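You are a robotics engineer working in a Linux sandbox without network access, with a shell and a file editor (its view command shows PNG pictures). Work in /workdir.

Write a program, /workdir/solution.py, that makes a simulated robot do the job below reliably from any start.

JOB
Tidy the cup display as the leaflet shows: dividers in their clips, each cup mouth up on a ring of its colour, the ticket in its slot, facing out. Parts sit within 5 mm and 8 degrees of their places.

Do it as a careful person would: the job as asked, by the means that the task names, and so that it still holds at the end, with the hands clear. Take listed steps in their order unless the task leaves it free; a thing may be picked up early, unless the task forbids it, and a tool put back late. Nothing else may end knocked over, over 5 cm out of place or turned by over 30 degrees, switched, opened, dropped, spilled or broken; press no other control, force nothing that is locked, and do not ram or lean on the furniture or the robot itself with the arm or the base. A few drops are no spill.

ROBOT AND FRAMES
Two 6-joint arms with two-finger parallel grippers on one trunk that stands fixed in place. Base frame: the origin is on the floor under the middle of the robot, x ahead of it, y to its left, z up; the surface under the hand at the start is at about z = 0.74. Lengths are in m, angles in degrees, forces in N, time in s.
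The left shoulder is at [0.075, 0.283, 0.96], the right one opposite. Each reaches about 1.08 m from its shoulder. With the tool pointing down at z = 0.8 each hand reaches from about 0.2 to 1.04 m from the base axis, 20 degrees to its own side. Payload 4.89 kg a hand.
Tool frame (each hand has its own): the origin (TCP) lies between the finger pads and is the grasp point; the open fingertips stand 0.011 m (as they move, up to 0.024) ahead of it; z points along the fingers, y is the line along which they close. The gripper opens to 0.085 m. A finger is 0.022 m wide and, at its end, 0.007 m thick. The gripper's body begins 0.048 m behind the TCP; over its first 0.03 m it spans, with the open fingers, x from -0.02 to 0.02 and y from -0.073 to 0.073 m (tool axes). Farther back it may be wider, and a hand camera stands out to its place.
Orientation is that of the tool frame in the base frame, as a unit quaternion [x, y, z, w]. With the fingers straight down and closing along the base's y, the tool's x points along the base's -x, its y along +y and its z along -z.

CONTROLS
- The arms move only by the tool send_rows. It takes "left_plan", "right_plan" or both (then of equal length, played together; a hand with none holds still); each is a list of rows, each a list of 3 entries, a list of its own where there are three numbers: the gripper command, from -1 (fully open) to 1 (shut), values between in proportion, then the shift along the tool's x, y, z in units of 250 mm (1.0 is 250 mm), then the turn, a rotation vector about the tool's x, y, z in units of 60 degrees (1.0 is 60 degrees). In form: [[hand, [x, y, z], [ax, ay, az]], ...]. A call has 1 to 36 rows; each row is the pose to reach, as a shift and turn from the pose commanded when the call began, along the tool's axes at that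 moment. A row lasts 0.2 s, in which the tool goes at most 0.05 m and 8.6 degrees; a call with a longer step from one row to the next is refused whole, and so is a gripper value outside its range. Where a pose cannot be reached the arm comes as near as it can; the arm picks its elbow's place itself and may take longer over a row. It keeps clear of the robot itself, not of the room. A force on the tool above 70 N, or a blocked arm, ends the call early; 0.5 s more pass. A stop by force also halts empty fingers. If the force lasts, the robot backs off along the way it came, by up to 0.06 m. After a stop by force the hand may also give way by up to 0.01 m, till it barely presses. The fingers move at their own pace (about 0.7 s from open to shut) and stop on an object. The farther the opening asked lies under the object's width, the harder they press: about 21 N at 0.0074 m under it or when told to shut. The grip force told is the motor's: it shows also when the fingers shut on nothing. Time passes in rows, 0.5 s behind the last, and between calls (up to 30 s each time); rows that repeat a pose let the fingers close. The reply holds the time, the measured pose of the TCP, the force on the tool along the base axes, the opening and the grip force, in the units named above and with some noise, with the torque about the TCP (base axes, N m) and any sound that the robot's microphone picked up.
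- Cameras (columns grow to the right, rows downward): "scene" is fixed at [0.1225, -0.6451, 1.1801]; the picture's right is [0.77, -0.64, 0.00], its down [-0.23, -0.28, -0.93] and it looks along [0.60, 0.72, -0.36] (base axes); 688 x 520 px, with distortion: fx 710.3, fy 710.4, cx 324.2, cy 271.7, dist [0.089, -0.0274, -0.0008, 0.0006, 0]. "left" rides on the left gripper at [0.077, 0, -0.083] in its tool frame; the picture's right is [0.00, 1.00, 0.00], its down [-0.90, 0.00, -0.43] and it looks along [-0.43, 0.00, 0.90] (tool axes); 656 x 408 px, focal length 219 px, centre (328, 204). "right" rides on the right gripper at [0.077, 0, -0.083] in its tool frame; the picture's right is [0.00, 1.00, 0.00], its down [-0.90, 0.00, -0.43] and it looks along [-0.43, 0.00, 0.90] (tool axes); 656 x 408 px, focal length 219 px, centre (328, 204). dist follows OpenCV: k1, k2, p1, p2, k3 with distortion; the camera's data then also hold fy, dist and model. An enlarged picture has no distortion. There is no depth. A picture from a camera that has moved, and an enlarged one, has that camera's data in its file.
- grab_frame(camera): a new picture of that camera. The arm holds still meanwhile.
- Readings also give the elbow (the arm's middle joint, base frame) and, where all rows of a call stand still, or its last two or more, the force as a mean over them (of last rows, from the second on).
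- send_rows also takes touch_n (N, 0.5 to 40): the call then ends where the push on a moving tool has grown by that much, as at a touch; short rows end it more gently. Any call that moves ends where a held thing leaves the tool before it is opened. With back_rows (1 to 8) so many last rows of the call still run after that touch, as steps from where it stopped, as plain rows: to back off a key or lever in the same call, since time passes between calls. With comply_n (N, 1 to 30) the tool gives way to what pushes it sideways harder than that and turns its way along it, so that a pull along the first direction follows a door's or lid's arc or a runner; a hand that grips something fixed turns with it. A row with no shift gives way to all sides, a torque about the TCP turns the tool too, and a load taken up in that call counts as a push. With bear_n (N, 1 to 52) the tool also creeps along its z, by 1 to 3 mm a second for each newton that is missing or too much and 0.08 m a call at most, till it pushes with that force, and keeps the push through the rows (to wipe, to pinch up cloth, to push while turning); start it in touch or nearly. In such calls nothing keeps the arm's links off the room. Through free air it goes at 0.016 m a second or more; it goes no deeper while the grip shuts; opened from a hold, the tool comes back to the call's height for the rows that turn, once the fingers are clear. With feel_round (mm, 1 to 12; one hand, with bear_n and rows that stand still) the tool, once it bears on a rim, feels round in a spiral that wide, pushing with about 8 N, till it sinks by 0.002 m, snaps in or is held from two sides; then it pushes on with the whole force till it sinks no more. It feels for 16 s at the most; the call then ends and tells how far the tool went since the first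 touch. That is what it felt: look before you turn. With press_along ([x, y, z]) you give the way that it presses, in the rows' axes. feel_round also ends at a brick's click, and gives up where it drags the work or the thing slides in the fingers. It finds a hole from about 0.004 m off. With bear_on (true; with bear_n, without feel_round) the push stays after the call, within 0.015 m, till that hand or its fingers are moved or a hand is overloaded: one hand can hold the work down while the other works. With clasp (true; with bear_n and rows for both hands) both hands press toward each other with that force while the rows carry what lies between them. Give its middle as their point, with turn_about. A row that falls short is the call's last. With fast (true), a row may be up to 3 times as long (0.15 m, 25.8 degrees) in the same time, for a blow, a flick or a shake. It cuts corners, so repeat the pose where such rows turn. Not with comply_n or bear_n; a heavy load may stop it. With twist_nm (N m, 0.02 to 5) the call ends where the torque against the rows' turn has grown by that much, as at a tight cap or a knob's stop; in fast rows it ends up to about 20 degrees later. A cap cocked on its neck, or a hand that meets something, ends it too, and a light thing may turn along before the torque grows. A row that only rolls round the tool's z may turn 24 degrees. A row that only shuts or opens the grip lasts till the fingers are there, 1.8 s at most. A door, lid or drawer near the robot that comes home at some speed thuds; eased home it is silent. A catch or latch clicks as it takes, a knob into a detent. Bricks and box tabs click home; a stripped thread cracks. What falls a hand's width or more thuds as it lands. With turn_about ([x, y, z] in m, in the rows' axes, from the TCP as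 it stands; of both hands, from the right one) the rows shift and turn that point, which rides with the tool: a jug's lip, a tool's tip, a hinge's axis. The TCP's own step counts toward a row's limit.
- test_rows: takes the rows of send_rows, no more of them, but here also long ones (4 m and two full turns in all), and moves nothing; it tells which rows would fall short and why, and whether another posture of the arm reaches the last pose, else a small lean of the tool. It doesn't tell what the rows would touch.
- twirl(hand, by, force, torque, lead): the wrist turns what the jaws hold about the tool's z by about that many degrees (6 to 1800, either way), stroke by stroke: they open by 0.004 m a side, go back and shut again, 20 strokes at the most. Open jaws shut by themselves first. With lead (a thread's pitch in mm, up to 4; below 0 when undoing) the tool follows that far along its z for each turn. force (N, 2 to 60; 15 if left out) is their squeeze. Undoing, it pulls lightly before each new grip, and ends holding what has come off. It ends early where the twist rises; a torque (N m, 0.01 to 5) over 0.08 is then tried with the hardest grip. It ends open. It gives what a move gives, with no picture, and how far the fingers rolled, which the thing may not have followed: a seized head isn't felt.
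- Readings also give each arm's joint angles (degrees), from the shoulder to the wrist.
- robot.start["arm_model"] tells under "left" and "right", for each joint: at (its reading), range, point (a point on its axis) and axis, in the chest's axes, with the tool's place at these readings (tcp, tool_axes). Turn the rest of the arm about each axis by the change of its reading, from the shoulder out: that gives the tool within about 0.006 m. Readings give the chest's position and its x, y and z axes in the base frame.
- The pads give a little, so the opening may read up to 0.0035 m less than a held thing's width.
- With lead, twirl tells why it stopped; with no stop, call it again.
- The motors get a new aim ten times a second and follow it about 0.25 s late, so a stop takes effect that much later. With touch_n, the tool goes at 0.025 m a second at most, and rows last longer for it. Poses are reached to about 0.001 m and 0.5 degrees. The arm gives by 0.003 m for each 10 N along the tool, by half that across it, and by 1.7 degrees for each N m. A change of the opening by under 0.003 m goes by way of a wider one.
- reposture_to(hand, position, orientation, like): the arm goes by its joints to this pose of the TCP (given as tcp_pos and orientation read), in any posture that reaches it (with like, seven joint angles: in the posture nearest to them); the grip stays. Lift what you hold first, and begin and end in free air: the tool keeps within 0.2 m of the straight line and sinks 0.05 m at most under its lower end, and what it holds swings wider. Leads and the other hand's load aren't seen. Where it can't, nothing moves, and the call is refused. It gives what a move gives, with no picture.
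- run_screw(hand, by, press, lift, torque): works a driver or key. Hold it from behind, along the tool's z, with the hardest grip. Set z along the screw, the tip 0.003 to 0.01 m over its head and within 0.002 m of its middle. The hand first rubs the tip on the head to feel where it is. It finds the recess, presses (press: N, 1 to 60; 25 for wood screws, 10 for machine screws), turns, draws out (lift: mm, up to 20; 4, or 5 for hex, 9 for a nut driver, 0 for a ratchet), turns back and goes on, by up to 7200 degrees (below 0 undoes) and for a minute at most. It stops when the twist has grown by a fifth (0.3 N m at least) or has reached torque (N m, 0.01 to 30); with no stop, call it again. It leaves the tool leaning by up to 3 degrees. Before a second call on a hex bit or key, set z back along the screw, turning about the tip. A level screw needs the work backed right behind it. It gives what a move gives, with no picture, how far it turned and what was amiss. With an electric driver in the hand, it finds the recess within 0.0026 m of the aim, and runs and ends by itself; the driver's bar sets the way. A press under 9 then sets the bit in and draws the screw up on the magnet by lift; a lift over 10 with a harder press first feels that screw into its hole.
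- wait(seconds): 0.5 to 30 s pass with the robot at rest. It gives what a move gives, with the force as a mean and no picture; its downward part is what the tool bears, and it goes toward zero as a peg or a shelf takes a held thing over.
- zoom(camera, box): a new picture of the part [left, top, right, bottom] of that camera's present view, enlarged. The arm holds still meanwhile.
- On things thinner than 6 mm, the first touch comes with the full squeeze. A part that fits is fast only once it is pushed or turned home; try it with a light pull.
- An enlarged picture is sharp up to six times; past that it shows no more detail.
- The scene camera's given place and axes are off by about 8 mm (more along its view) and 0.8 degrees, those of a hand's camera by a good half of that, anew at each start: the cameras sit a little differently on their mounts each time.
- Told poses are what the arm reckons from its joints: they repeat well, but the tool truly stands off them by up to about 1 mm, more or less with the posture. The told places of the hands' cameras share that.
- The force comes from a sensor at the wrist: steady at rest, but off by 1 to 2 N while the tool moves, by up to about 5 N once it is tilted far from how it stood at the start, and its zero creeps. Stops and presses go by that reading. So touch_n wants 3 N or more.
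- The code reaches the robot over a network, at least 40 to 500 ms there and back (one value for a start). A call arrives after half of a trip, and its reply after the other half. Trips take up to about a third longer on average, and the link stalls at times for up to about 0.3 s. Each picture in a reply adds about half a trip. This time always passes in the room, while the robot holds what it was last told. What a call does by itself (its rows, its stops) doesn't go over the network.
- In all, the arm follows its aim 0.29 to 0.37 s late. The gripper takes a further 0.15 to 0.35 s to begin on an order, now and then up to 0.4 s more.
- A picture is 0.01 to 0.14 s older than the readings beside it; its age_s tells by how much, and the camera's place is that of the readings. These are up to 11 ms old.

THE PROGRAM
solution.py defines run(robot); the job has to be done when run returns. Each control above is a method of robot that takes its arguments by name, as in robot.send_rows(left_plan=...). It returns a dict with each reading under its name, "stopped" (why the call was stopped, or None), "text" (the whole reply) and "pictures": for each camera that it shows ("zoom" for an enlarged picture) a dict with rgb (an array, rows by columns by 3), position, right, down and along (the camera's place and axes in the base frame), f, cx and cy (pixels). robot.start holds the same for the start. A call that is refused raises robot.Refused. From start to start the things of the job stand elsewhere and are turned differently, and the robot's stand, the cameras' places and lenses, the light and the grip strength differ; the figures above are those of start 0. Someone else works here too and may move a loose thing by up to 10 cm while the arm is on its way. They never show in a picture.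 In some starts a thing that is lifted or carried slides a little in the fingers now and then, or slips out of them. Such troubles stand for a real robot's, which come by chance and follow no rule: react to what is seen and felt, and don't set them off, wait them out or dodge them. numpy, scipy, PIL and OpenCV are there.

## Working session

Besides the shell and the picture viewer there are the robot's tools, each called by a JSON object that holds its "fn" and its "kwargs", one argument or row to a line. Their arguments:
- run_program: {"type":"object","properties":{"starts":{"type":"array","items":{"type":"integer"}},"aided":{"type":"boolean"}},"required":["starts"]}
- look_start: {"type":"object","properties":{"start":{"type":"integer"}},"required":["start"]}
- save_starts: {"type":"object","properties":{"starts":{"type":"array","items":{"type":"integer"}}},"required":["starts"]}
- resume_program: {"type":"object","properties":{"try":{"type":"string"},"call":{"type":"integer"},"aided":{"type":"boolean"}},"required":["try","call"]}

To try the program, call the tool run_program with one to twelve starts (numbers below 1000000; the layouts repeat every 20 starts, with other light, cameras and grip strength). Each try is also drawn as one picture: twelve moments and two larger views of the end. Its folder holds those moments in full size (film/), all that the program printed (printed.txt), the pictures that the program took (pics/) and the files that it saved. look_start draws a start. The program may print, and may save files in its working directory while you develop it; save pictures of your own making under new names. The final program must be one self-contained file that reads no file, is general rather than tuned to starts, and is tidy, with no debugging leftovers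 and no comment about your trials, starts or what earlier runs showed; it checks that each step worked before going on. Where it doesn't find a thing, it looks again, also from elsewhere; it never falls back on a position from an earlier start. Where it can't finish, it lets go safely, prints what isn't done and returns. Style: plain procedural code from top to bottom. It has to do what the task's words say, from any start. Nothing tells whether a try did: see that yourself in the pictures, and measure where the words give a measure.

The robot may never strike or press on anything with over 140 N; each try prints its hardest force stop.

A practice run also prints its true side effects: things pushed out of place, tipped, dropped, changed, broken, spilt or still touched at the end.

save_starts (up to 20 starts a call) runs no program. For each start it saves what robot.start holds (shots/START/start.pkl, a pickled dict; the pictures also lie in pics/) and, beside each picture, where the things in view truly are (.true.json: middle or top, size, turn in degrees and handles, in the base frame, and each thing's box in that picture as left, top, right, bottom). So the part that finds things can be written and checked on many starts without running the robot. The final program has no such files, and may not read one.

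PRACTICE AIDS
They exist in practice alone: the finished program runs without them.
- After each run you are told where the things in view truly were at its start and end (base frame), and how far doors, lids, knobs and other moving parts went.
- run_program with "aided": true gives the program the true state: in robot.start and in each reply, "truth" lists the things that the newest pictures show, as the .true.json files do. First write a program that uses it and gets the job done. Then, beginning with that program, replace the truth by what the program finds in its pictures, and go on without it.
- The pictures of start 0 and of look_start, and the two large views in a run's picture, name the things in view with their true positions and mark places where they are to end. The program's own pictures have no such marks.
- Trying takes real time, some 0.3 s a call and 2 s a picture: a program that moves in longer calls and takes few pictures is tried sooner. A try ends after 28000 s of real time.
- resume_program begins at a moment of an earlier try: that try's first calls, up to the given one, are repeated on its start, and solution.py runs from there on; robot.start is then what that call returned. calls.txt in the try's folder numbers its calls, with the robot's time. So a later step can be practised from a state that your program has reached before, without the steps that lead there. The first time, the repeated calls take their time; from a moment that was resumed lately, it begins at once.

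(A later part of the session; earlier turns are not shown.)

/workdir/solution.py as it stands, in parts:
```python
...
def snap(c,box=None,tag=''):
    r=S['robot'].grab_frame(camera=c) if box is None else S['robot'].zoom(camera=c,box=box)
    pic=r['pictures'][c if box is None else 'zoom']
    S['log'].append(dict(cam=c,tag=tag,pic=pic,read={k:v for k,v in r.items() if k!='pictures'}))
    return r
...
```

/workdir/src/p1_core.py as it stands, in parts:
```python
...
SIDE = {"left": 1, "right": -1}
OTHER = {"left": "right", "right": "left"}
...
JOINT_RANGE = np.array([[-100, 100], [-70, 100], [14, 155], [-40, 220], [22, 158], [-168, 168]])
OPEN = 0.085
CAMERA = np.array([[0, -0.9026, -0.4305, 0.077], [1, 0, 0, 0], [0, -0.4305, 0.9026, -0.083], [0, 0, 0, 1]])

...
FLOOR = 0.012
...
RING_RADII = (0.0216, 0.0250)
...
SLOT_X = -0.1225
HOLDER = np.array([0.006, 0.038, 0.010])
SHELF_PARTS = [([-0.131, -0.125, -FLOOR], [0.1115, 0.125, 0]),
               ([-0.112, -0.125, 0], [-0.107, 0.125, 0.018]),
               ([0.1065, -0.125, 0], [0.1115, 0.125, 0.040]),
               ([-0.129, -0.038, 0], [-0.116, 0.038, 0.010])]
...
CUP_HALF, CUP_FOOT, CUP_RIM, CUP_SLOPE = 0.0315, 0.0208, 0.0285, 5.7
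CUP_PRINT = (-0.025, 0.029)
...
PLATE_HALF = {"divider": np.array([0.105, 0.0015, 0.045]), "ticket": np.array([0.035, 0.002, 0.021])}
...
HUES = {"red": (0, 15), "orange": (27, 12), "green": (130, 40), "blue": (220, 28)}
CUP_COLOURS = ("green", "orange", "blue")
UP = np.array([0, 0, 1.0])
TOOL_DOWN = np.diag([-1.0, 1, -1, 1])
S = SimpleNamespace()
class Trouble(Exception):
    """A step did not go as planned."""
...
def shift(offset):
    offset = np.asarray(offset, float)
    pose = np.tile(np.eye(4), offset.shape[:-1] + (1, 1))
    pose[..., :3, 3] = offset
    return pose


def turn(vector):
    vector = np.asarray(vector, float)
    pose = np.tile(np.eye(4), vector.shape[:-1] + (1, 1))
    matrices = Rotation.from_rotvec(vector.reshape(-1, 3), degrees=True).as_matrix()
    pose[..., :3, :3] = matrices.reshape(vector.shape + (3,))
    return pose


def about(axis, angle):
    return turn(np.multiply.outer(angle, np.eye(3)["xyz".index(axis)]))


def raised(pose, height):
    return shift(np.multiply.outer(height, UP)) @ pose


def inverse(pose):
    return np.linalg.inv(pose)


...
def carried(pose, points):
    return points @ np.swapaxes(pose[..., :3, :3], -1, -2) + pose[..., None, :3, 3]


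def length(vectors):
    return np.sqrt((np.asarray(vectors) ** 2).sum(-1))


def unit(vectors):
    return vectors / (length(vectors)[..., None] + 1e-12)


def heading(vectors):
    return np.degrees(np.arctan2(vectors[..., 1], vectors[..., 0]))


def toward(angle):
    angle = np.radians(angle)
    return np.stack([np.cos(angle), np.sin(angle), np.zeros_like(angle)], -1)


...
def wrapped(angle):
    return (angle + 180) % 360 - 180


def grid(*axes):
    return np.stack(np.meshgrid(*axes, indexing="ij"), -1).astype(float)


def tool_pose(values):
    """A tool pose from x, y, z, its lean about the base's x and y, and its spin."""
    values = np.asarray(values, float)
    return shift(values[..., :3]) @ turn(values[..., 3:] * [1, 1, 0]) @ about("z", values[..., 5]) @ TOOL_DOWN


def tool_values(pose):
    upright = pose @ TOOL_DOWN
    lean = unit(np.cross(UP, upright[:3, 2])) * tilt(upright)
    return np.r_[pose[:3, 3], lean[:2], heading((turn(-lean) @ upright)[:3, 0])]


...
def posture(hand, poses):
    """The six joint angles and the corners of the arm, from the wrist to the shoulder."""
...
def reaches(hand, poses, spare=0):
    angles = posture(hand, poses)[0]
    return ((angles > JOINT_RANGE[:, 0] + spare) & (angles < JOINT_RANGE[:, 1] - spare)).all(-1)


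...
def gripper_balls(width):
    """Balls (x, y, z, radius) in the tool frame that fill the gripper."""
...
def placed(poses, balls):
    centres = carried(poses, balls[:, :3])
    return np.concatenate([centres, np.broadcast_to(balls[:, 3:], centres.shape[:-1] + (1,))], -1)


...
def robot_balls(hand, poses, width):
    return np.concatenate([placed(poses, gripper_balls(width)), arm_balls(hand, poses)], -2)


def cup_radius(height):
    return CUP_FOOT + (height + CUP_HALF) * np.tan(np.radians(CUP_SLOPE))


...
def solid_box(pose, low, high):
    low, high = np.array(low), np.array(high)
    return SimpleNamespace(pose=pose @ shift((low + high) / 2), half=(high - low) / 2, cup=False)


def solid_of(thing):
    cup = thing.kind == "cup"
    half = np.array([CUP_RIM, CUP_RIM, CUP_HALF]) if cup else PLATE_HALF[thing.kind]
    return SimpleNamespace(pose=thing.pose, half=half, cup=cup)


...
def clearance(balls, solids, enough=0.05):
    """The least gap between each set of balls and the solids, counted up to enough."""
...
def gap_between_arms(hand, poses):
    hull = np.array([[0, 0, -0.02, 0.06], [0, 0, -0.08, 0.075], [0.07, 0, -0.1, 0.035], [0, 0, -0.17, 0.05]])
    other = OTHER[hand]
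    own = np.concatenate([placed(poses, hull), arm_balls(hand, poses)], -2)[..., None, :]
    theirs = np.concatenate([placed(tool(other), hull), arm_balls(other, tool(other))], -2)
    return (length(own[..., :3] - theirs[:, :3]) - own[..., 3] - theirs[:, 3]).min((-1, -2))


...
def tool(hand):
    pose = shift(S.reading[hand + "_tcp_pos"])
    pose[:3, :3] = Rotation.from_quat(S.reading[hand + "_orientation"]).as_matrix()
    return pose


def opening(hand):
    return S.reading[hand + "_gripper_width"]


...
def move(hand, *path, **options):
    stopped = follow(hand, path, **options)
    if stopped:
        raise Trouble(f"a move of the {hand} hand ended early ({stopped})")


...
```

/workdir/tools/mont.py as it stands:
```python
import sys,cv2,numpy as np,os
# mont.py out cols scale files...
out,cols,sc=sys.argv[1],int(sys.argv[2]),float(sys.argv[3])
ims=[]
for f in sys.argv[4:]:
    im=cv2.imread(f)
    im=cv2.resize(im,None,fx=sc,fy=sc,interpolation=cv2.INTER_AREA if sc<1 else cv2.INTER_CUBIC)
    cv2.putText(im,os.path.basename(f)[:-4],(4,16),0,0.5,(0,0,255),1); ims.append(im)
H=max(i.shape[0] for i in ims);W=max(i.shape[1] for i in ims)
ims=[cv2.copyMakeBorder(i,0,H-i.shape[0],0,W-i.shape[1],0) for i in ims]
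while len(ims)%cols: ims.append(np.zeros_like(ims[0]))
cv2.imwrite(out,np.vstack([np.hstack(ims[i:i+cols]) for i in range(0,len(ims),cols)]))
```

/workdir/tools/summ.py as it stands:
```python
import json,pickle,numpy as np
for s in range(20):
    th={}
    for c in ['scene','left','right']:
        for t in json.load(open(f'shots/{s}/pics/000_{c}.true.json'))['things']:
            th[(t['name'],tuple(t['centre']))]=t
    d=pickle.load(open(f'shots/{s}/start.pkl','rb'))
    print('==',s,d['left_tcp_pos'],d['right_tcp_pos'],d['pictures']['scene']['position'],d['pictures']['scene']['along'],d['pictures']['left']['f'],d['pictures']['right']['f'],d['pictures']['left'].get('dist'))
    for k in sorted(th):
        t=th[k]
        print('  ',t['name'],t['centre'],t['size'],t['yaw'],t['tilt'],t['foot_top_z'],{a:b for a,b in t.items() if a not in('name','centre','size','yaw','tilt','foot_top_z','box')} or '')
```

```bash
cd /workdir/src && python3 - <<'E'
s=open('p1_core.py').read()
s=s.replace('''    angles = posture(hand, poses)[0]
    return ((angles > JOINT_RANGE[:, 0] + spare) & (angles < JOINT_RANGE[:, 1] - spare)).all(-1)
''','''    angles, corners = posture(hand, poses)
    in_range = ((angles > JOINT_RANGE[:, 0] + spare) & (angles < JOINT_RANGE[:, 1] - spare)).all(-1)
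    return in_range & (corners[..., :2, 0].min(-1) > TRUNK_FRONT)
''').replace("OPEN = 0.085\n","TRUNK_FRONT = 0.23\nOPEN = 0.085\n")
open('p1_core.py','w').write(s)
E
cat > p2_vision.py <<'E'


# ---------------------------------------------------------------- pictures

def camera(view):
    return view.tool @ CAMERA @ S.mount[view.hand]


def project(view, points):
    """The pixels of points, and how far ahead of the camera they lie."""
    pose = camera(view)
    local = (points - pose[:3, 3]) @ pose[:3, :3]
    depth = np.maximum(local[..., 2], 1e-3)
    return local[..., :2] / depth[..., None] * view.f + view.centre, depth


def pixel(image, pixels):
    rows, columns = image.shape
    return image[np.clip(pixels[..., 1] + 0.5, 0, rows - 1).astype(int),
                 np.clip(pixels[..., 0] + 0.5, 0, columns - 1).astype(int)]


def view_of(hand, picture):
    """A picture as maps of light and of each colour, with the part that the robot leaves free."""
    axes = np.array([picture["right"], picture["down"], picture["along"]]).T
    pose = tool(hand)
    pose[:3, :3] = Rotation.from_matrix(axes @ CAMERA[:3, :3].T).as_matrix()
    view = SimpleNamespace(hand=hand, tool=pose, f=picture["f"], centre=np.array([picture["cx"], picture["cy"]]) - 0.5)
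    rgb = cv2.GaussianBlur(picture["rgb"].astype(np.float32) + 1, (0, 0), 0.6)
    free = np.pad(np.ones(np.array(rgb.shape[:2]) - 6, np.uint8), 3)
    balls = np.vstack([placed(pose, gripper_balls(opening(hand))[:-4]),
                       robot_balls(OTHER[hand], tool(OTHER[hand]), opening(OTHER[hand]))])
    for centre, depth, radius in zip(*project(view, balls[:, :3]), balls[:, 3]):
        if depth > radius + 0.015 and length(centre - view.centre) < 2.5 * view.f:
            cv2.circle(free, tuple(centre.round().astype(int).tolist()), int((radius + 0.002) / depth * view.f), 0, -1)
    view.free = free > 0
    if hand not in S.white:
        plain = rgb[view.free & (rgb.min(2) > 0.7 * rgb.max(2))]
        S.white[hand] = np.median(plain[plain[:, 1] > np.median(plain[:, 1])], axis=0)
    rgb = rgb / S.white[hand]
    hue, saturation, value = cv2.split(cv2.cvtColor(rgb, cv2.COLOR_RGB2HSV))
    light = np.log(rgb.mean(2) + 0.05)
    view.maps, view.shows = {"light": light * 0.6, "dark": light * -0.3}, {}
    for colour, (middle, spread) in HUES.items():
        match = np.clip((spread - abs(wrapped(hue - middle))) / 5 + 0.5, 0, 1)
        view.maps[colour] = match * saturation * value
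        view.shows[colour] = match * np.clip((saturation - 0.25) / 0.2, 0, 1) * (value > 0.1)
    view.maps["colour"] = saturation * value
    return view


def look(hand):
    return view_of(hand, S.robot.grab_frame(camera=hand)["pictures"][hand])


def in_sight(view, points, solids=()):
    """Which points lie in the free part of the picture with none of the solids before them."""
    clear = pixel(view.free, project(view, points)[0])
    for solid in solids:
        eye = (camera(view)[:3, 3] - solid.pose[:3, 3]) @ solid.pose[:3, :3]
        rays = (points - solid.pose[:3, 3]) @ solid.pose[:3, :3] - eye + 1e-9
        near, far = (-solid.half - eye) / rays, (solid.half - eye) / rays
        enter, leave = np.minimum(near, far).max(-1), np.maximum(near, far).min(-1)
        clear = clear & ~((enter < leave) & (enter < 0.995) & (leave > 0))
    return clear


# ---------------------------------------------------------------- fitting outlines to edges

def cup_outline(cup, eye):
    """Edges as (map, points, their direction, the side on which the map is lower)."""
    edges = []
    off_axis, cone = length(eye[:2]), cup_radius(eye[2])
    if off_axis - cone > 0.15 * length(eye):
        span = np.degrees(np.arccos(np.clip(cone / off_axis, -1, 1)))
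        heights = np.linspace(-0.02, 0.022, 8)
        for side in (-1, 1):
            out = toward(heading(eye) + side * span)
            edges.append((cup.colour, np.outer(cup_radius(heights), out) + np.outer(heights, UP), UP + 0.1 * out, out))
        out = toward(heading(eye) + np.linspace(-0.75, 0.75, 10) * span)
        overhang = 0.0012 * np.clip(eye[2] / off_axis, 0, 2)
        for height, side in ((CUP_PRINT[0], -1), (CUP_PRINT[1] - overhang, 1)):
            edges.append((cup.colour, out * cup_radius(height) + height * UP, np.cross(UP, out), side * UP))
    if eye[2] - CUP_HALF > 0.35 * length(eye):
        out = toward(np.arange(0, 360, 12))
        edges.append(("light", out * (CUP_RIM - 0.0023) + (CUP_HALF - 0.0008) * UP, np.cross(UP, out), -out))
    return edges


def plate_outline(plate, eye):
    half, axes, edges = PLATE_HALF[plate.kind], np.eye(3), []
    for (a, b), sign_a, sign_b in product(((0, 1), (0, 2), (1, 2)), (-1, 1), (-1, 1)):
        if (sign_a * eye[a] > half[a]) != (sign_b * eye[b] > half[b]) and (a, b) != (0, 2):
            along, out = axes[3 - a - b], sign_a * axes[a] + sign_b * axes[b]
            edges.append(("red", (out + np.outer(np.linspace(-0.9, 0.9, 20), along)) * half, along, out))
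    return edges


def shelf_outline(shelf, eye):
    out = toward(np.arange(0, 360, 15))
    return [("colour", ring + out * radius, np.cross(UP, out), side * out)
            for ring in RINGS for radius, side in zip(RING_RADII, (-1, 1))]


def find_edges(view, thing, reach, solids):
    """Seeks the thing's outline within reach of where it is expected.

    Gives the outline's points in the thing's frame, for each the normal of the plane through the
    camera and the edge found, in the camera's frame, and whether an edge was there at all.
    """
    outline = {"cup": cup_outline, "shelf": shelf_outline}.get(thing.kind, plate_outline)
    found = [np.zeros((0, 7))]
    for name, points, along, out in outline(thing, (inverse(thing.pose) @ camera(view))[:3, 3]):
        pixels, depth = project(view, carried(thing.pose, points))
        tangent = unit(project(view, carried(thing.pose, points + 1e-4 * along))[0] - pixels)
        normal = tangent[:, ::-1] * [1, -1]
        normal *= np.sign(((project(view, carried(thing.pose, points + 1e-4 * out))[0] - pixels) * normal).sum(1))[:, None]
        span = float(np.clip(reach * view.f / np.median(depth), 2, 40))
        offsets = np.arange(-int(2 * span) - 2, int(2 * span) + 3) / 2
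        spots = pixels[:, None] + normal[:, None] * offsets[:, None]
        profile = sum(ndimage.map_coordinates(view.maps[name], (spots + side * tangent[:, None]).T[::-1], order=1).T
                      for side in (-1, 0, 1)) / 3
        drop = -ndimage.gaussian_filter1d(profile, 1.2, axis=1, order=1, mode="nearest") * 2
        peaks = (drop[:, 1:-1] > drop[:, :-2]) & (drop[:, 1:-1] >= drop[:, 2:]) & pixel(view.free, spots[:, 1:-1])
        strength = drop[:, 1:-1] * peaks
        best = (strength * np.exp(-(offsets[1:-1] / span) ** 2)).argmax(1)
        before, peak, after = (drop[np.arange(len(best)), best + k] for k in range(3))
        offset = offsets[best + 1] + np.clip((after - before) / (4 * (2 * peak - before - after) + 1e-9), -0.25, 0.25)
        ray = np.c_[(pixels + normal * offset[:, None] - view.centre) / view.f, np.ones(len(best))]
        plane = unit(np.cross(ray, np.c_[tangent, np.zeros(len(best))]))
        there = strength[np.arange(len(best)), best] > 0.02
        found.append(np.c_[points, plane, there][in_sight(view, carried(thing.pose, points), solids)])
    found = np.vstack(found)
    return found[:, :3], found[:, 3:6], found[:, 6] > 0


def edge_misses(view, pose, points, planes):
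    """How far the points lie off their edges, in units of what a picture can tell."""
    local = carried(inverse(camera(view)) @ pose, points)
    return (local * planes).sum(1) / np.hypot(0.0004, 0.5 * local[:, 2] / view.f)


def nudge(values):
    return shift(values[:3]) @ turn(values[3:])


def fit(thing, views, play, solids=(), reaches=(0.009, 0.005, 0.0025), frame=None):
    """Moves the thing's outline onto the edges that the views show.

    play tells how far it may shift along and turn about the axes of the frame, which are the
    base's unless given. Returns the fitted thing, with the share of its outline that was seen.
    """
    thing = SimpleNamespace(**vars(thing))
    frame = shift(thing.pose[:3, 3]) if frame is None else frame
    start, free = inverse(frame) @ thing.pose, np.flatnonzero(play)
    scales = np.diag(play)[free]
    values = np.zeros(len(free))
    for reach in reaches:
        edges = [(view, *find_edges(view, thing, reach, solids)) for view in views]

        def misses(trial):
            pose = frame @ nudge(trial @ scales) @ start
            return np.concatenate([edge_misses(view, pose, points[there], planes[there])
                                   for view, points, planes, there in edges] + [trial])

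        for _ in range(3 if len(free) else 0):
            now = misses(values)
            slopes = np.array([(misses(values + 1e-3 * axis) - now) / 1e-3 for axis in np.eye(len(free))])
            weights = 1 / (1 + (now * 0.002 / reach) ** 2)
            weights[-len(free):] = 1
            values = values - np.linalg.solve(slopes * weights @ slopes.T, slopes * weights @ now)
        thing.pose = frame @ nudge(values @ scales) @ start
    hits = np.concatenate([there & (abs(edge_misses(view, thing.pose, points, planes)) < 2)
                           for view, points, planes, there in edges])
    thing.expected, thing.seen = len(hits), hits.sum() / max(len(hits), 15)
    return thing


# ---------------------------------------------------------------- finding the shelf

def plan_map(view, image, spots):
    """What an image shows at spots of the room, and whether they are in the free part of it."""
    pixels = project(view, spots)[0]
    return pixel(image, pixels), pixel(view.free, pixels)


def search_shelf(views):
    """The shelf by its nine rings and, to tell its front, the dark holder of the ticket."""
    cell, floor = 0.002, S.table + FLOOR
    spots = grid(np.arange(0.25, 1.1, cell), np.arange(-0.55, 0.55, cell), [floor])[:, :, 0]
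    radius = length(grid(np.arange(-17, 18), np.arange(-17, 18))) * cell
    band = abs(radius - np.mean(RING_RADII)) < 0.003
    rest = (radius < 0.033) & (abs(radius - np.mean(RING_RADII)) > 0.005)
    kernel = np.float32(band / band.sum() - 2 * rest / rest.sum())
    rings = np.zeros(spots.shape[:2], np.float32)
    for view in views:
        shown, free = plan_map(view, sum(view.shows[colour] for colour in CUP_COLOURS), spots)
        rings = np.maximum(rings, cv2.filter2D(np.float32(shown * free), -1, kernel))
    rings = cv2.dilate(np.minimum(rings, 0.25), np.ones((3, 3))) + 0.1 * rings
    best = (0, None, None)
    for yaw in range(-45, 45, 2):
        steps = np.round(carried(about("z", yaw), RINGS)[:, :2] / cell).astype(int)
        total = sum(np.roll(rings, -step, (0, 1)) for step in steps) / len(RINGS)
        if total.max() > best[0]:
            best = (total.max(), spots[np.unravel_index(total.argmax(), total.shape)], yaw)
    if best[0] < 0.12:
        return None
    shelf = SimpleNamespace(kind="shelf", pose=shift(best[1]) @ about("z", best[2]))
    shelf = fit(shelf, views, [0.01, 0.01, 0, 0, 0, 3], reaches=(0.006, 0.003))
    sides = shelf.pose @ about("z", np.arange(4) * 90)
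    holder = grid([SLOT_X - 0.002, SLOT_X + 0.002], np.linspace(-0.03, 0.03, 9), [HOLDER[2]]).reshape(-1, 3)
    shades = [plan_map(view, view.maps["dark"], carried(sides, holder)) for view in views]
    darkness = sum((shade * free).sum(1) for shade, free in shades) / (sum(free.sum(1) for _, free in shades) + 1e-9)
    shelf.pose = sides[darkness.argmax()]
    return shelf


def ring_colours(views):
    circle = toward(np.arange(0, 360, 10)) * np.mean(RING_RADII)
    spots = carried(S.shelf.pose, RINGS[:, None] + circle)
    amounts = [sum(plan_map(view, view.shows[colour] * view.free, spots)[0].sum(1) for view in views) for colour in CUP_COLOURS]
    return [CUP_COLOURS[index] for index in np.argmax(amounts, axis=0)]


def calibrate(views):
    """Finds how the two cameras sit on their mounts, together with the shelf's pose."""
    start, values = S.shelf.pose, np.zeros(16)
    scales = np.array([0.01, 0.01, 0.005, 3] + 2 * [0.005, 0.005, 0.008, 0.7, 0.7, 0.7])

    def adopt(trial):
        real = trial * scales
        S.shelf.pose = start @ shift(real[:3]) @ about("z", real[3])
        S.mount = {"left": nudge(real[4:10]), "right": nudge(real[10:])}

    def misses(trial, edges):
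        adopt(trial)
        return np.concatenate([edge_misses(view, S.shelf.pose, points[there], planes[there])
                               for view, points, planes, there in edges] + [trial])

    for reach in (0.01, 0.008, 0.005, 0.003, 0.002):
        edges = [(view, *find_edges(view, S.shelf, reach, shelf_solids())) for view in views]
        values = least_squares(misses, values, args=(edges,), loss="soft_l1", f_scale=reach * 300, max_nfev=12).x
        adopt(values)
    S.table = S.shelf.pose[2, 3] - FLOOR
    return np.median(abs(misses(values, edges)))


def shelf_solids():
    return [solid_box(S.shelf.pose, low, high) for low, high in SHELF_PARTS]
E
cat > p3_plan.py <<'E'


# ---------------------------------------------------------------- getting about

def solids(*left_out):
    """All that the robot has to keep clear of."""
    things = [thing for thing in S.things if not any(thing is other for other in left_out)]
    table = solid_box(np.eye(4), [0.1, -2, 0], [2, 2, S.table])
    return [table] + S.fixed + (shelf_solids() if S.shelf else []) + [solid_of(thing) for thing in things]


def route(hand, goal, vias, winding, load, obstacles):
    """A path over the vias that keeps just high enough, with its cost. None if there is none."""
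    start, end = tool_values(tool(hand)), tool_values(goal)
    end[5] = start[5] + wrapped(end[5] - start[5]) + 360 * winding
    corners = np.array([start[:2], *vias, end[:2]])
    marks = np.r_[0, np.cumsum(length(np.diff(corners, axis=0)) + 1e-6)]
    count = int(max(marks[-1] / 0.025, length((end - start)[3:]) / 7)) + 2
    values = np.linspace(start, end, count)
    for axis in (0, 1):
        values[:, axis] = np.interp(np.linspace(0, marks[-1], count), marks, corners[:, axis])
    poses = tool_pose(values)
    if abs(np.diff(posture(hand, poses)[0][:, 5])).max() > 90:
        return None
    lifts = np.arange(0, 0.34, 0.015)
    ladder = raised(poses[:, None], lifts)
    balls = robot_balls(hand, ladder, max(opening(hand), S.width[hand]))
    if load is not None:
        balls = np.concatenate([balls, placed(ladder, load)], -2)
    blocked = clearance(balls, obstacles, 0.02) < 0.016
    if blocked[:, -1].any():
        return None
    needed = (blocked * (lifts + 0.015)).max(1)
    tops = ndimage.maximum_filter1d(needed, 3)
    order = np.arange(count)
    tops = (tops - 0.02 * abs(order[:, None] - order)).max(1)
    poses = raised(poses, tops)
    if not reaches(hand, poses, -4)[1:].all() or gap_between_arms(hand, poses[1:]).min() < 0.01:
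        return None
    return count * 0.025 + tops.sum() * 0.4, poses


def best_route(hand, goal, load=None, left_out=()):
    obstacles = solids(*left_out)
    middle = (tool(hand)[:2, 3] + goal[:2, 3]) / 2
    detours = [[middle + offset] for offset in ([-0.12, 0], [-0.24, 0], [0, 0.15], [0, -0.15], [0.12, 0])]
    best = None
    for vias in [[]] + detours:
        for winding in (0, 1, -1):
            found = route(hand, goal, vias, winding, load, obstacles)
            if found and (best is None or found[0] < best[0]):
                best = found
        if best and best[1][:, 2, 3].max() < max(tool(hand)[2, 3], goal[2, 3]) + 0.1:
            break
    if best is None:
        raise Trouble(f"the {hand} hand has no free way")
    return best[1]


def travel(hand, goal):
    """Takes the empty hand over all that stands in between to the goal."""
    path = best_route(hand, goal)
    if path[0][2, 3] > tool(hand)[2, 3] + 0.002:
        move(hand, path[0])
    move(hand, *path[1:], path[-1], goal, step=0.045)


def park(hand):
    spot = tool_pose([0.42, 0.5 * SIDE[hand], S.table + 0.27, 0, 0, 0])
    if length(tool(hand)[:3, 3] - spot[:3, 3]) > 0.02:
        travel(hand, spot)


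def roomy(hand, poses, left_out=()):
    """Which poses the hand can go to with room to spare."""
    good = reaches(hand, poses, 3) & (gap_between_arms(hand, poses) > 0.03)
    return good & (clearance(robot_balls(hand, poses, S.width[hand]), solids(*left_out)) > 0.02)
E
cat > p4_job.py <<'E'


# ---------------------------------------------------------------- taking stock

def round_of_views(hand, poses):
    park(OTHER[hand])
    views = []
    for pose in poses[roomy(hand, poses)]:
        travel(hand, pose)
        views.append(look(hand))
    return views


def shelf_views(hand):
    """Views of the shelf from several sides and with the tool turned in several ways."""
    stations = np.array([[0, 0, 0, 0.05, 0, 0.17], [0, 22, 0, 0.04, -0.04, 0.2], [0, 0, 22, 0.03, 0, 0.22],
                         [-70, 0, 0, 0.03, -0.1, 0.19], [70, 0, 0, 0.03, 0.1, 0.19], [0, -20, 0, 0.05, -0.04, 0.22]])
    stations = stations * [SIDE[hand], SIDE[hand], 1, 1, SIDE[hand], 1]
    poses = about("z", stations[:, 0]) @ TOOL_DOWN @ about("x", stations[:, 1]) @ about("y", stations[:, 2])
    return round_of_views(hand, shift(S.shelf.pose[:3, 3]) @ poses @ shift(-stations[:, 3:]))


def table_views(hand):
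    """Views of the hand's side of the table."""
    x, y = S.shelf.pose[:2, 3]
    spots = [(-0.22, 0.1, 0.22), (-0.2, 0.3, 0.22), (0, 0.36, 0.22), (0.02, 0.2, 0.22), (0.18, 0.3, 0.33)]
    values = [[min(x + ahead, 0.83), y + aside * SIDE[hand], S.table + up, 0, 0, 0] for ahead, aside, up in spots]
    return round_of_views(hand, tool_pose(values))


def begin(robot):
    S.robot, S.reading = robot, robot.start
    S.width = {hand: OPEN for hand in SIDE}
    S.mount = {hand: np.eye(4) for hand in SIDE}
    S.white, S.things, S.shelf, S.table = {}, [], None, 0.74
    S.fixed = [solid_box(np.eye(4), [0.2, -2, 0], [2, 2, S.table + 0.11])]
E
cd /workdir; cat > tools/build.sh <<'E'
#!/bin/bash
# build.sh [extra files] -> solution.py
cd /workdir; cat src/p1_core.py src/p2_vision.py src/p3_plan.py src/p4_job.py > src/all.py; cat src/all.py "$@" > solution.py; python3 -m py_compile solution.py && wc -l solution.py
E
chmod +x tools/build.sh; tools/build.sh
cat > dev/t_shelf.py <<'E'
import sys,pickle,json,time
sys.path.insert(0,'src')
from all import *
np.set_printoptions(precision=4,suppress=True,linewidth=170)
for s in range(20):
    d=pickle.load(open(f'shots/{s}/start.pkl','rb'));begin(SimpleNamespace(start=d))
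    t0=time.time();V=[view_of(h,d['pictures'][h]) for h in SIDE];sh=search_shelf(V)
    tr=[t for c in('scene','left','right') for t in json.load(open(f'shots/{s}/pics/000_{c}.true.json'))['things'] if t['name']=='cup display shelf'][0]
    if sh is None: print(s,'none');continue
    S.shelf=sh;c=carried(sh.pose,np.array([[-0.0097,0,0]]))[0]
    print(s,(c-tr['centre'])[:2]*1000,round(wrapped(heading(sh.pose[:3,0])-tr['yaw']-90),1),round(sh.seen,2),sh.expected,''.join(c[0] for c in ring_colours(V)),S.white['left'].round(),S.white['right'].round(),round(time.time()-t0,1))
v=V[0];cv2.imwrite('view/a.png',np.hstack([np.uint8(d['pictures'][v.hand]['rgb'][:,:,::-1]*0.7+70*v.free[...,None]) for v in V]))
E
python3 dev/t_shelf.py
```

```text
688 solution.py
0 [-1.0144 -0.51  ] 0.1 0.72 864 gbogbogbo [184. 186. 176.] [158. 165. 160.] 0.2
1 none
2 none
3 [1.2449 2.9548] -0.2 0.58 864 gbogbogbo [168. 172. 175.] [167. 172. 167.] 0.1
4 none
5 none
6 none
7 [-1.0321  4.0088] 0.4 0.75 863 gbogbogbo [152. 156. 150.] [125. 132. 131.] 0.1
8 [-2.5081 -4.5712] -0.3 0.55 864 gbogbogbo [149. 156. 157.] [158. 162. 165.] 0.1
9 none
10 [-6.2191 11.3507] 0.3 0.41 864 gbogbogbo [198. 201. 210.] [146. 150. 160.] 0.1
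11 none
12 [ 1.4581 -4.0939] 0.6 0.61 790 gbogbogbo [136. 141. 137.] [145. 144. 139.] 0.1
13 [  6.226  -11.9783] -90.3 0.4 844 bbboooggg [136. 154. 154.] [171. 182. 179.] 0.1
14 [0.6174 7.4925] -0.1 0.72 785 gbogbogbo [183. 185. 192.] [167. 177. 188.] 0.1
15 [-68.4821 -16.8388] 180.0 0.41 823 gobgobgob [172. 182. 191.] [180. 181. 185.] 0.1
16 none
17 none
18 none
19 [4.2952 2.2217] 0.4 0.52 801 gbogbogbo [165. 163. 159.] [166. 155. 146.] 0.1
```

View /workdir/view/a.png

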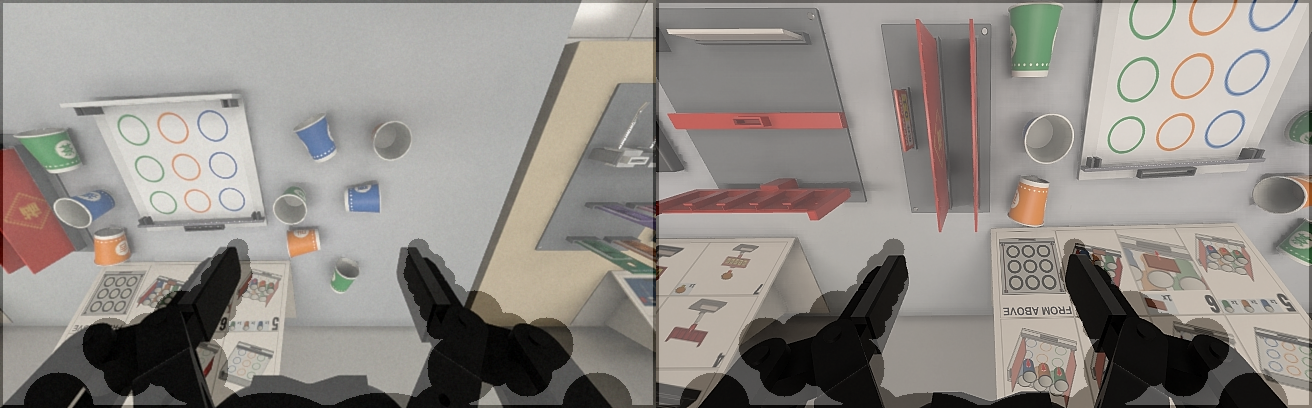

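```bash
cd /workdir; cat > dev/t_ring.py <<'E'
import sys,pickle,json,time
sys.path.insert(0,'src')
from all import *
rows=[]
for s in (1,4,13,15,17):
    d=pickle.load(open(f'shots/{s}/start.pkl','rb'));begin(SimpleNamespace(start=d))
    V=[view_of(h,d['pictures'][h]) for h in SIDE]
    spots = grid(np.arange(0.35, 0.95, .002), np.arange(-0.3, 0.3, .002), [0.752])[:, :, 0]
    col=[]
    for v in V:
        uv=project(v,spots)[0]
        col.append(np.dstack([pixel(d['pictures'][v.hand]['rgb'][:,:,k],uv) for k in(2,1,0)]))
        col.append(np.dstack([np.uint8(np.clip(pixel(v.maps['colour']*v.free,uv)*400,0,255))]*3))
    rows.append(np.vstack(col))
cv2.imwrite('view/a.png',np.hstack(rows))
E
python3 dev/t_ring.py
```

```text
(no output)
```

View /workdir/view/a.png

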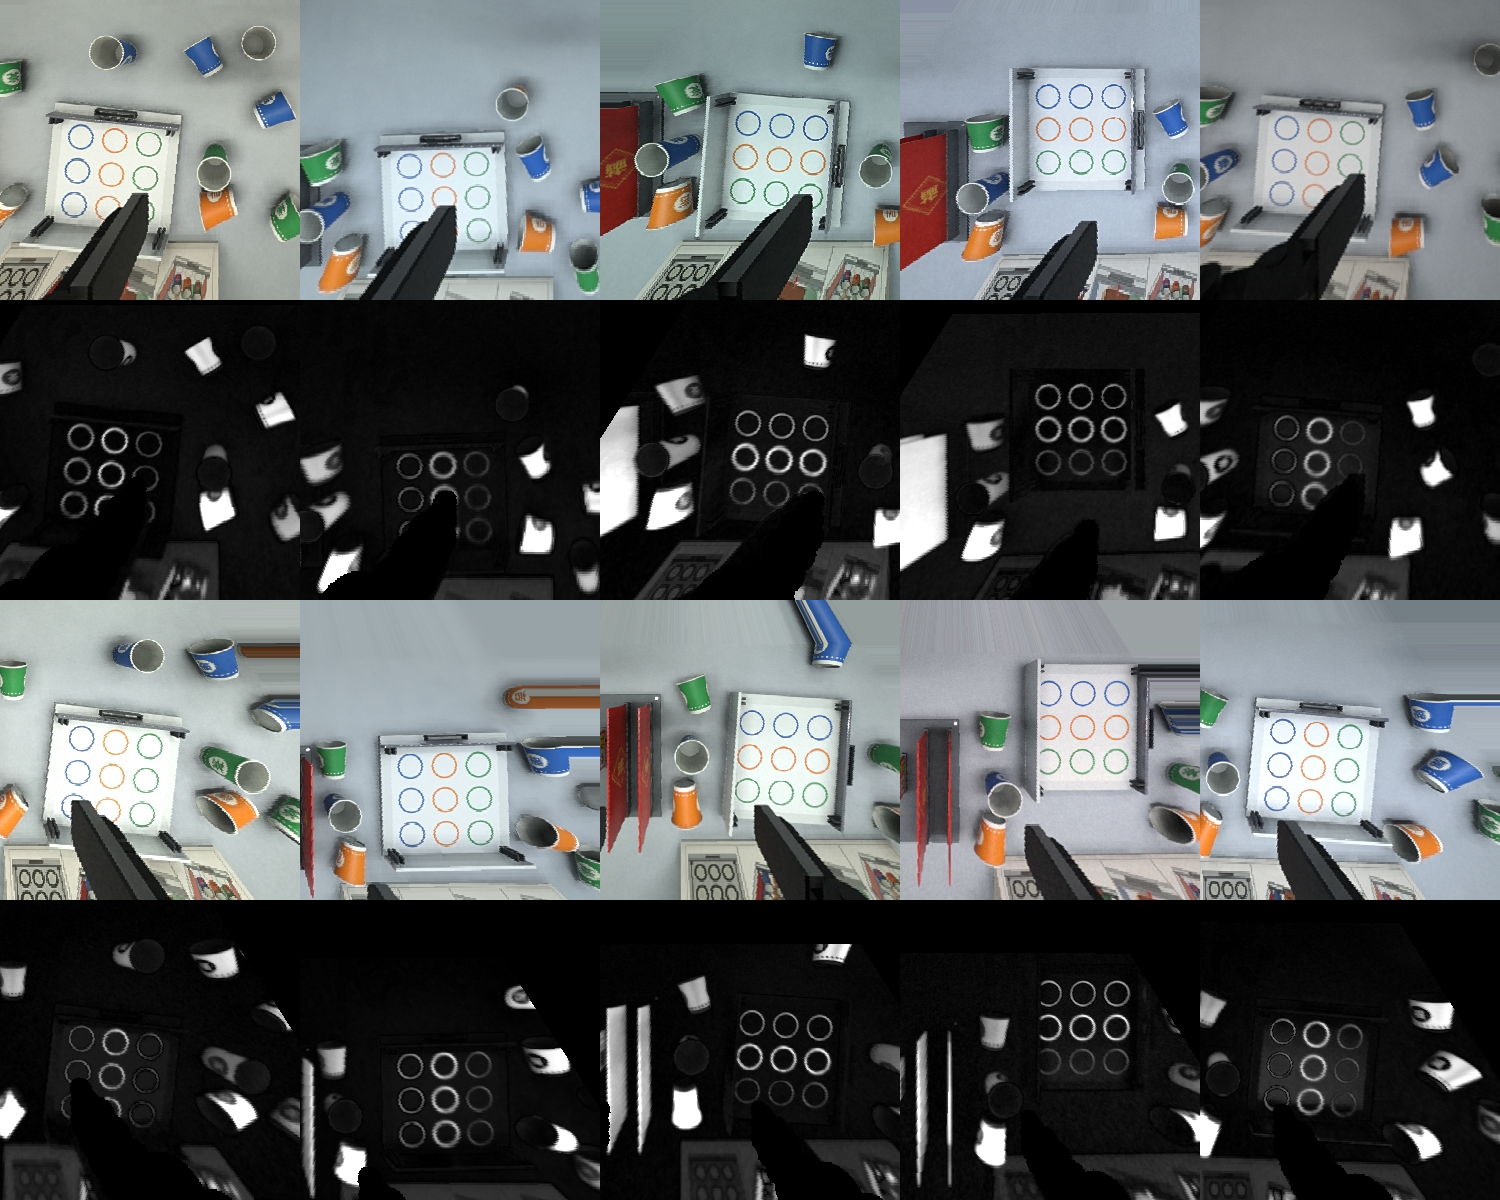

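```bash
cd /workdir/src && python3 - <<'E'
s=open('p2_vision.py').read()
a=s.index("def search_shelf");b=s.index("def ring_colours")
s=s[:a]+'''def search_shelf(view):
    """The shelf by its nine rings, but for which side is its front. None if they don't show."""
    cell = 0.002
    spots = grid(np.arange(0.2, 1.15, cell), np.arange(-0.6, 0.6, cell), [S.table + FLOOR])[:, :, 0]
    radius = length(grid(np.arange(-15, 16), np.arange(-15, 16))) * cell
    ring = np.float32(np.exp(-((radius - np.mean(RING_RADII)) / 0.003) ** 2))
    shade, free = plan_map(view, view.maps["dark"], spots)
    likeness = np.pad(cv2.matchTemplate(shade, ring, cv2.TM_CCOEFF_NORMED), 15) * free
    likeness = cv2.dilate(likeness, np.ones((3, 3))) * 0.8 + 0.2 * likeness
    best = (0.45, None)
    for yaw in range(-45, 45, 2):
        steps = np.round(carried(about("z", yaw), RINGS)[:, :2] / cell).astype(int)
        total = sum(np.roll(likeness, -step, (0, 1)) for step in steps) / len(RINGS)
        if total.max() > best[0]:
            best = (total.max(), shift(spots[np.unravel_index(total.argmax(), total.shape)]) @ about("z", yaw))
    if best[1] is None:
        return None
    shelf = SimpleNamespace(kind="shelf", pose=best[1], likeness=best[0])
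    return fit(shelf, [view], [0.01, 0.01, 0, 0, 0, 3], reaches=(0.006, 0.003))


def face_shelf(views):
    """Turns the shelf's frame by quarters till the ticket's dark holder lies at its front."""
    sides = S.shelf.pose @ about("z", np.arange(4) * 90)
    holder = grid([SLOT_X - 0.003, SLOT_X + 0.003], np.linspace(-0.03, 0.03, 9), [HOLDER[2]]).reshape(-1, 3)
    shades = [plan_map(view, view.maps["dark"], carried(sides, holder)) for view in views]
    darkness = sum(((shade + 1) * free).sum(1) for shade, free in shades) / (sum(free.sum(1) for _, free in shades) + 1e-9)
    S.shelf.pose = sides[darkness.argmax()]


'''+s[b:]
s=s.replace('''    light = np.log(rgb.mean(2) + 0.05)
    view.maps, view.shows = {"light": light * 0.6, "dark": light * -0.3}, {}
''','''    view.maps, view.shows = {"light": np.log(rgb.mean(2) + 0.05) * 0.6, "dark": -rgb.min(2)}, {}
''').replace('''    view.maps["colour"] = saturation * value\n''','').replace('("colour", ring','("dark", ring')
s=s.replace('''    view.free = free > 0
''','''    beside = cv2.erode(free, np.ones((61, 61))) == 0
    black = cv2.dilate(np.uint8(beside & (rgb.max(2) < 0.25 * np.percentile(rgb, 80))), np.ones((5, 5)))
    view.free = np.pad(((free > 0) & (black == 0))[3:-3, 3:-3], 3)
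''').replace("free = np.pad(np.ones(np.array(rgb.shape[:2]) - 6, np.uint8), 3)","free = np.ones(rgb.shape[:2], np.uint8)")
s=s.replace("find_edges(view, S.shelf, reach, shelf_solids())","find_edges(view, S.shelf, reach, ())")
s=s.replace("view.shows[colour] * view.free, spots)","view.maps[colour] * view.free, spots)")
open('p2_vision.py','w').write(s)
E
cd ..; tools/build.sh; sed -i 's/sh=search_shelf(V)/C=[search_shelf(v) for v in V];print([c and round(c.likeness,2) for c in C],end=" ");sh=max([c for c in C if c],key=lambda c:c.likeness,default=None)/; s/S.shelf=sh;/S.shelf=sh;face_shelf(V);/' dev/t_shelf.py; python3 dev/t_shelf.py
```

```text
687 solution.py
[np.float32(0.83), np.float32(0.85)] 0 [-1.7035 -1.9435] 0.2 1.0 432 gbogbogbo [185. 186. 176.] [158. 165. 161.] 0.3
[np.float32(0.65), np.float32(0.64)] 1 [1.9528 0.8258] 0.1 0.97 357 gbogbogbo [176. 179. 171.] [193. 203. 199.] 0.3
[np.float32(0.83), np.float32(0.68)] 2 [-5.0907 -0.0607] -0.3 0.94 432 gbogbogbo [142. 147. 149.] [148. 161. 166.] 0.3
[np.float32(0.87), np.float32(0.82)] 3 [2.027  2.2402] -0.2 1.0 432 gbogbogbo [168. 173. 176.] [167. 173. 168.] 0.2
[np.float32(0.57), np.float32(0.86)] 4 [0.2358 7.2472] 0.6 0.99 432 gbogbogbo [158. 172. 180.] [167. 179. 183.] 0.2
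[np.float32(0.75), np.float32(0.87)] 5 [-3.6133 -6.098 ] 0.1 1.0 432 gbogbogbo [161. 165. 176.] [171. 178. 186.] 0.2
[np.float32(0.7), np.float32(0.86)] 6 [1.322  1.8565] 0.2 0.9 432 gbogbogbo [176. 176. 178.] [182. 184. 189.] 0.2
[np.float32(0.85), np.float32(0.86)] 7 [0.4632 2.938 ] 0.5 1.0 432 gbogbogbo [152. 156. 150.] [125. 132. 131.] 0.2
[np.float32(0.83), np.float32(0.84)] 8 [-1.6348 -4.9031] -0.3 1.0 432 gbogbogbo [150. 156. 157.] [159. 163. 166.] 0.2
[np.float32(0.84), np.float32(0.86)] 9 [3.5169 2.4555] 0.0 1.0 432 gbogbogbo [140. 146. 143.] [140. 145. 143.] 0.3
[np.float32(0.87), np.float32(0.81)] 10 [5.491  2.2528] 0.6 1.0 432 gbogbogbo [199. 202. 212.] [147. 151. 161.] 0.2
[np.float32(0.86), np.float32(0.8)] 11 [-4.2128  1.374 ] -0.8 1.0 432 gbogbogbo [196. 204. 205.] [194. 205. 212.] 0.3
[np.float32(0.6), np.float32(0.83)] 12 [-0.1287 -4.1842] 0.7 1.0 432 gbogbogbo [136. 141. 137.] [146. 145. 140.] 0.2
[np.float32(0.69), np.float32(0.82)] 13 [-3.2204  3.5956] 0.1 0.99 432 gbogbogbo [137. 155. 155.] [172. 182. 180.] 0.2
[np.float32(0.76), np.float32(0.8)] 14 [0.0562 4.808 ] -0.1 1.0 418 gbogbogbo [187. 186. 193.] [168. 178. 188.] 0.2
[np.float32(0.83), np.float32(0.73)] 15 [ 1.9647 -0.2173] 0.3 0.89 432 gbogbogbo [173. 183. 193.] [180. 181. 186.] 0.2
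[np.float32(0.85), np.float32(0.48)] 16 [ 2.7212 -4.1356] 0.3 0.99 432 gbogbogbo [131. 136. 141.] [155. 168. 185.] 0.3
[np.float32(0.63), np.float32(0.86)] 17 [ 1.0063 -1.3417] -1.0 1.0 422 gbogbogbo [139. 144. 146.] [177. 187. 196.] 0.2
[None, None] 18 none
[np.float32(0.85), np.float32(0.79)] 19 [ 0.847  -4.5329] -0.1 1.0 432 gbogbogbo [166. 164. 160.] [166. 155. 147.] 0.3
```

```bash
cd /workdir; python3 tools/mont.py view/a.png 3 0.9 shots/18/pics/000_left.png shots/18/pics/000_right.png shots/18/pics/000_scene.png; python3 tools/summ.py | sed -n '/== 18/,/== 19/p'; python3 tools/summ.py | grep -E "shelf \[|^==" | cut -c1-90 | paste - - | awk '{print $2,$3,$4,$5,$6,$7,$8,"|",$(NF-10),$(NF-9),$(NF-4)}'
```

```text
== 18 [0.4974, 0.2584, 1.0761] [0.5124, -0.2268, 1.0709] [ 0.1074 -0.4949  1.2101] [ 0.6932  0.6047 -0.3921] 218.7 218.7 None
   blue paper cup [0.563, 0.166, 0.765] [0.057, 0.057, 0.063] -55.0 83 [0.733, 0.796] 
   blue paper cup [0.684, -0.114, 0.771] [0.057, 0.057, 0.063] -109.0 0 [0.74, 0.803] 
   blue paper cup [0.74, 0.374, 0.765] [0.057, 0.057, 0.063] -156.0 83 [0.733, 0.796] 
   cup display shelf [0.758, 0.066, 0.766] [0.25, 0.242, 0.052] -89.0 0 [0.74, 0.792] 
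   cup price ticket [0.745, -0.29, 0.767] [0.07, 0.004, 0.042] -180.0 0 [0.746, 0.788] 
   green paper cup [0.539, -0.071, 0.765] [0.057, 0.057, 0.063] -97.0 83 [0.733, 0.796] 
   green paper cup [0.722, 0.265, 0.771] [0.057, 0.057, 0.063] -54.0 0 [0.74, 0.803] 
   green paper cup [0.865, 0.363, 0.765] [0.057, 0.057, 0.063] -111.0 83 [0.733, 0.796] 
   name plate [0.655, -0.46, 0.764] [0.12, 0.004, 0.036] -90.0 0 [0.746, 0.782] 
   orange paper cup [0.835, -0.119, 0.765] [0.057, 0.057, 0.063] 90.0 83 [0.733, 0.796] 
   orange paper cup [0.865, 0.272, 0.765] [0.057, 0.057, 0.063] -2.0 83 [0.733, 0.796] 
   orange paper cup [0.889, 0.482, 0.771] [0.057, 0.057, 0.063] -143.0 0 [0.74, 0.803] 
   shelf divider [0.765, -0.245, 0.791] [0.21, 0.003, 0.09] 0.0 0 [0.746, 0.836] 
   shelf divider [0.765, -0.2, 0.791] [0.21, 0.003, 0.09] 0.0 0 [0.746, 0.836] 
== 19 [0.5626, 0.272, 1.0537] [0.7022, -0.2391, 0.9874] [ 0.2233 -0.7005  1.2248] [ 0.4562  0.7793 -0.4296] 218.7 218.7 None
0 [0.5787, 0.3404, 1.086] [0.6183, -0.1975, 1.0618] | shelf [0.678, 0.052]
1 [0.5414, 0.1461, 1.0136] [0.5212, -0.3309, 1.048] | shelf [0.686, 0.052]
2 [0.6433, 0.1922, 1.0659] [0.5311, -0.1796, 1.0182] | shelf [0.647, 0.052]
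3 [0.6873, 0.2901, 1.0456] [0.6577, -0.3413, 1.0315] | shelf [0.609, 0.052]
4 [0.5249, 0.196, 1.0797] [0.6721, -0.3726, 1.0877] | shelf [0.738, 0.052]
5 [0.5546, 0.3205, 1.0025] [0.5525, -0.0929, 1.0723] | shelf [0.636, 0.052]
6 [0.5626, 0.277, 1.0079] [0.5688, -0.1825, 1.0789] | shelf [0.669, 0.052]
7 [0.6593, 0.4392, 1.0317] [0.5536, -0.0892, 1.0256] | shelf [0.562, 0.052]
8 [0.6209, 0.2866, 1.0652] [0.6348, -0.2215, 1.0027] | shelf [0.647, 0.052]
9 [0.5114, 0.2301, 1.0772] [0.6248, -0.2696, 1.0194] | shelf [0.621, 0.052]
10 [0.5651, 0.2411, 1.0648] [0.6139, -0.3113, 1.0826] | shelf [0.614, 0.052]
11 [0.6265, 0.233, 1.0107] [0.5379, -0.1575, 1.0729] | shelf [0.654, 0.052]
12 [0.5327, 0.1747, 1.0169] [0.6804, -0.3089, 1.0549] | shelf [0.684, 0.052]
13 [0.5423, 0.3199, 1.0539] [0.6123, -0.1402, 0.9836] | shelf [0.671, 0.052]
14 [0.7139, 0.2522, 0.9944] [0.5269, -0.1931, 0.9932] | shelf [0.596, 0.052]
15 [0.578, 0.282, 1.0828] [0.629, -0.2006, 0.9823] | shelf [0.606, 0.052]
16 [0.6716, 0.3747, 1.0052] [0.5459, -0.1281, 1.0291] | shelf [0.693, 0.052]
17 [0.5288, 0.1865, 1.0462] [0.5834, -0.318, 1.0328] | shelf [0.674, 0.052]
18 [0.4974, 0.2584, 1.0761] [0.5124, -0.2268, 1.0709] | shelf [0.758, 0.052]
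19 [0.5626, 0.272, 1.0537] [0.7022, -0.2391, 0.9874] | shelf [0.605, 0.052]
```

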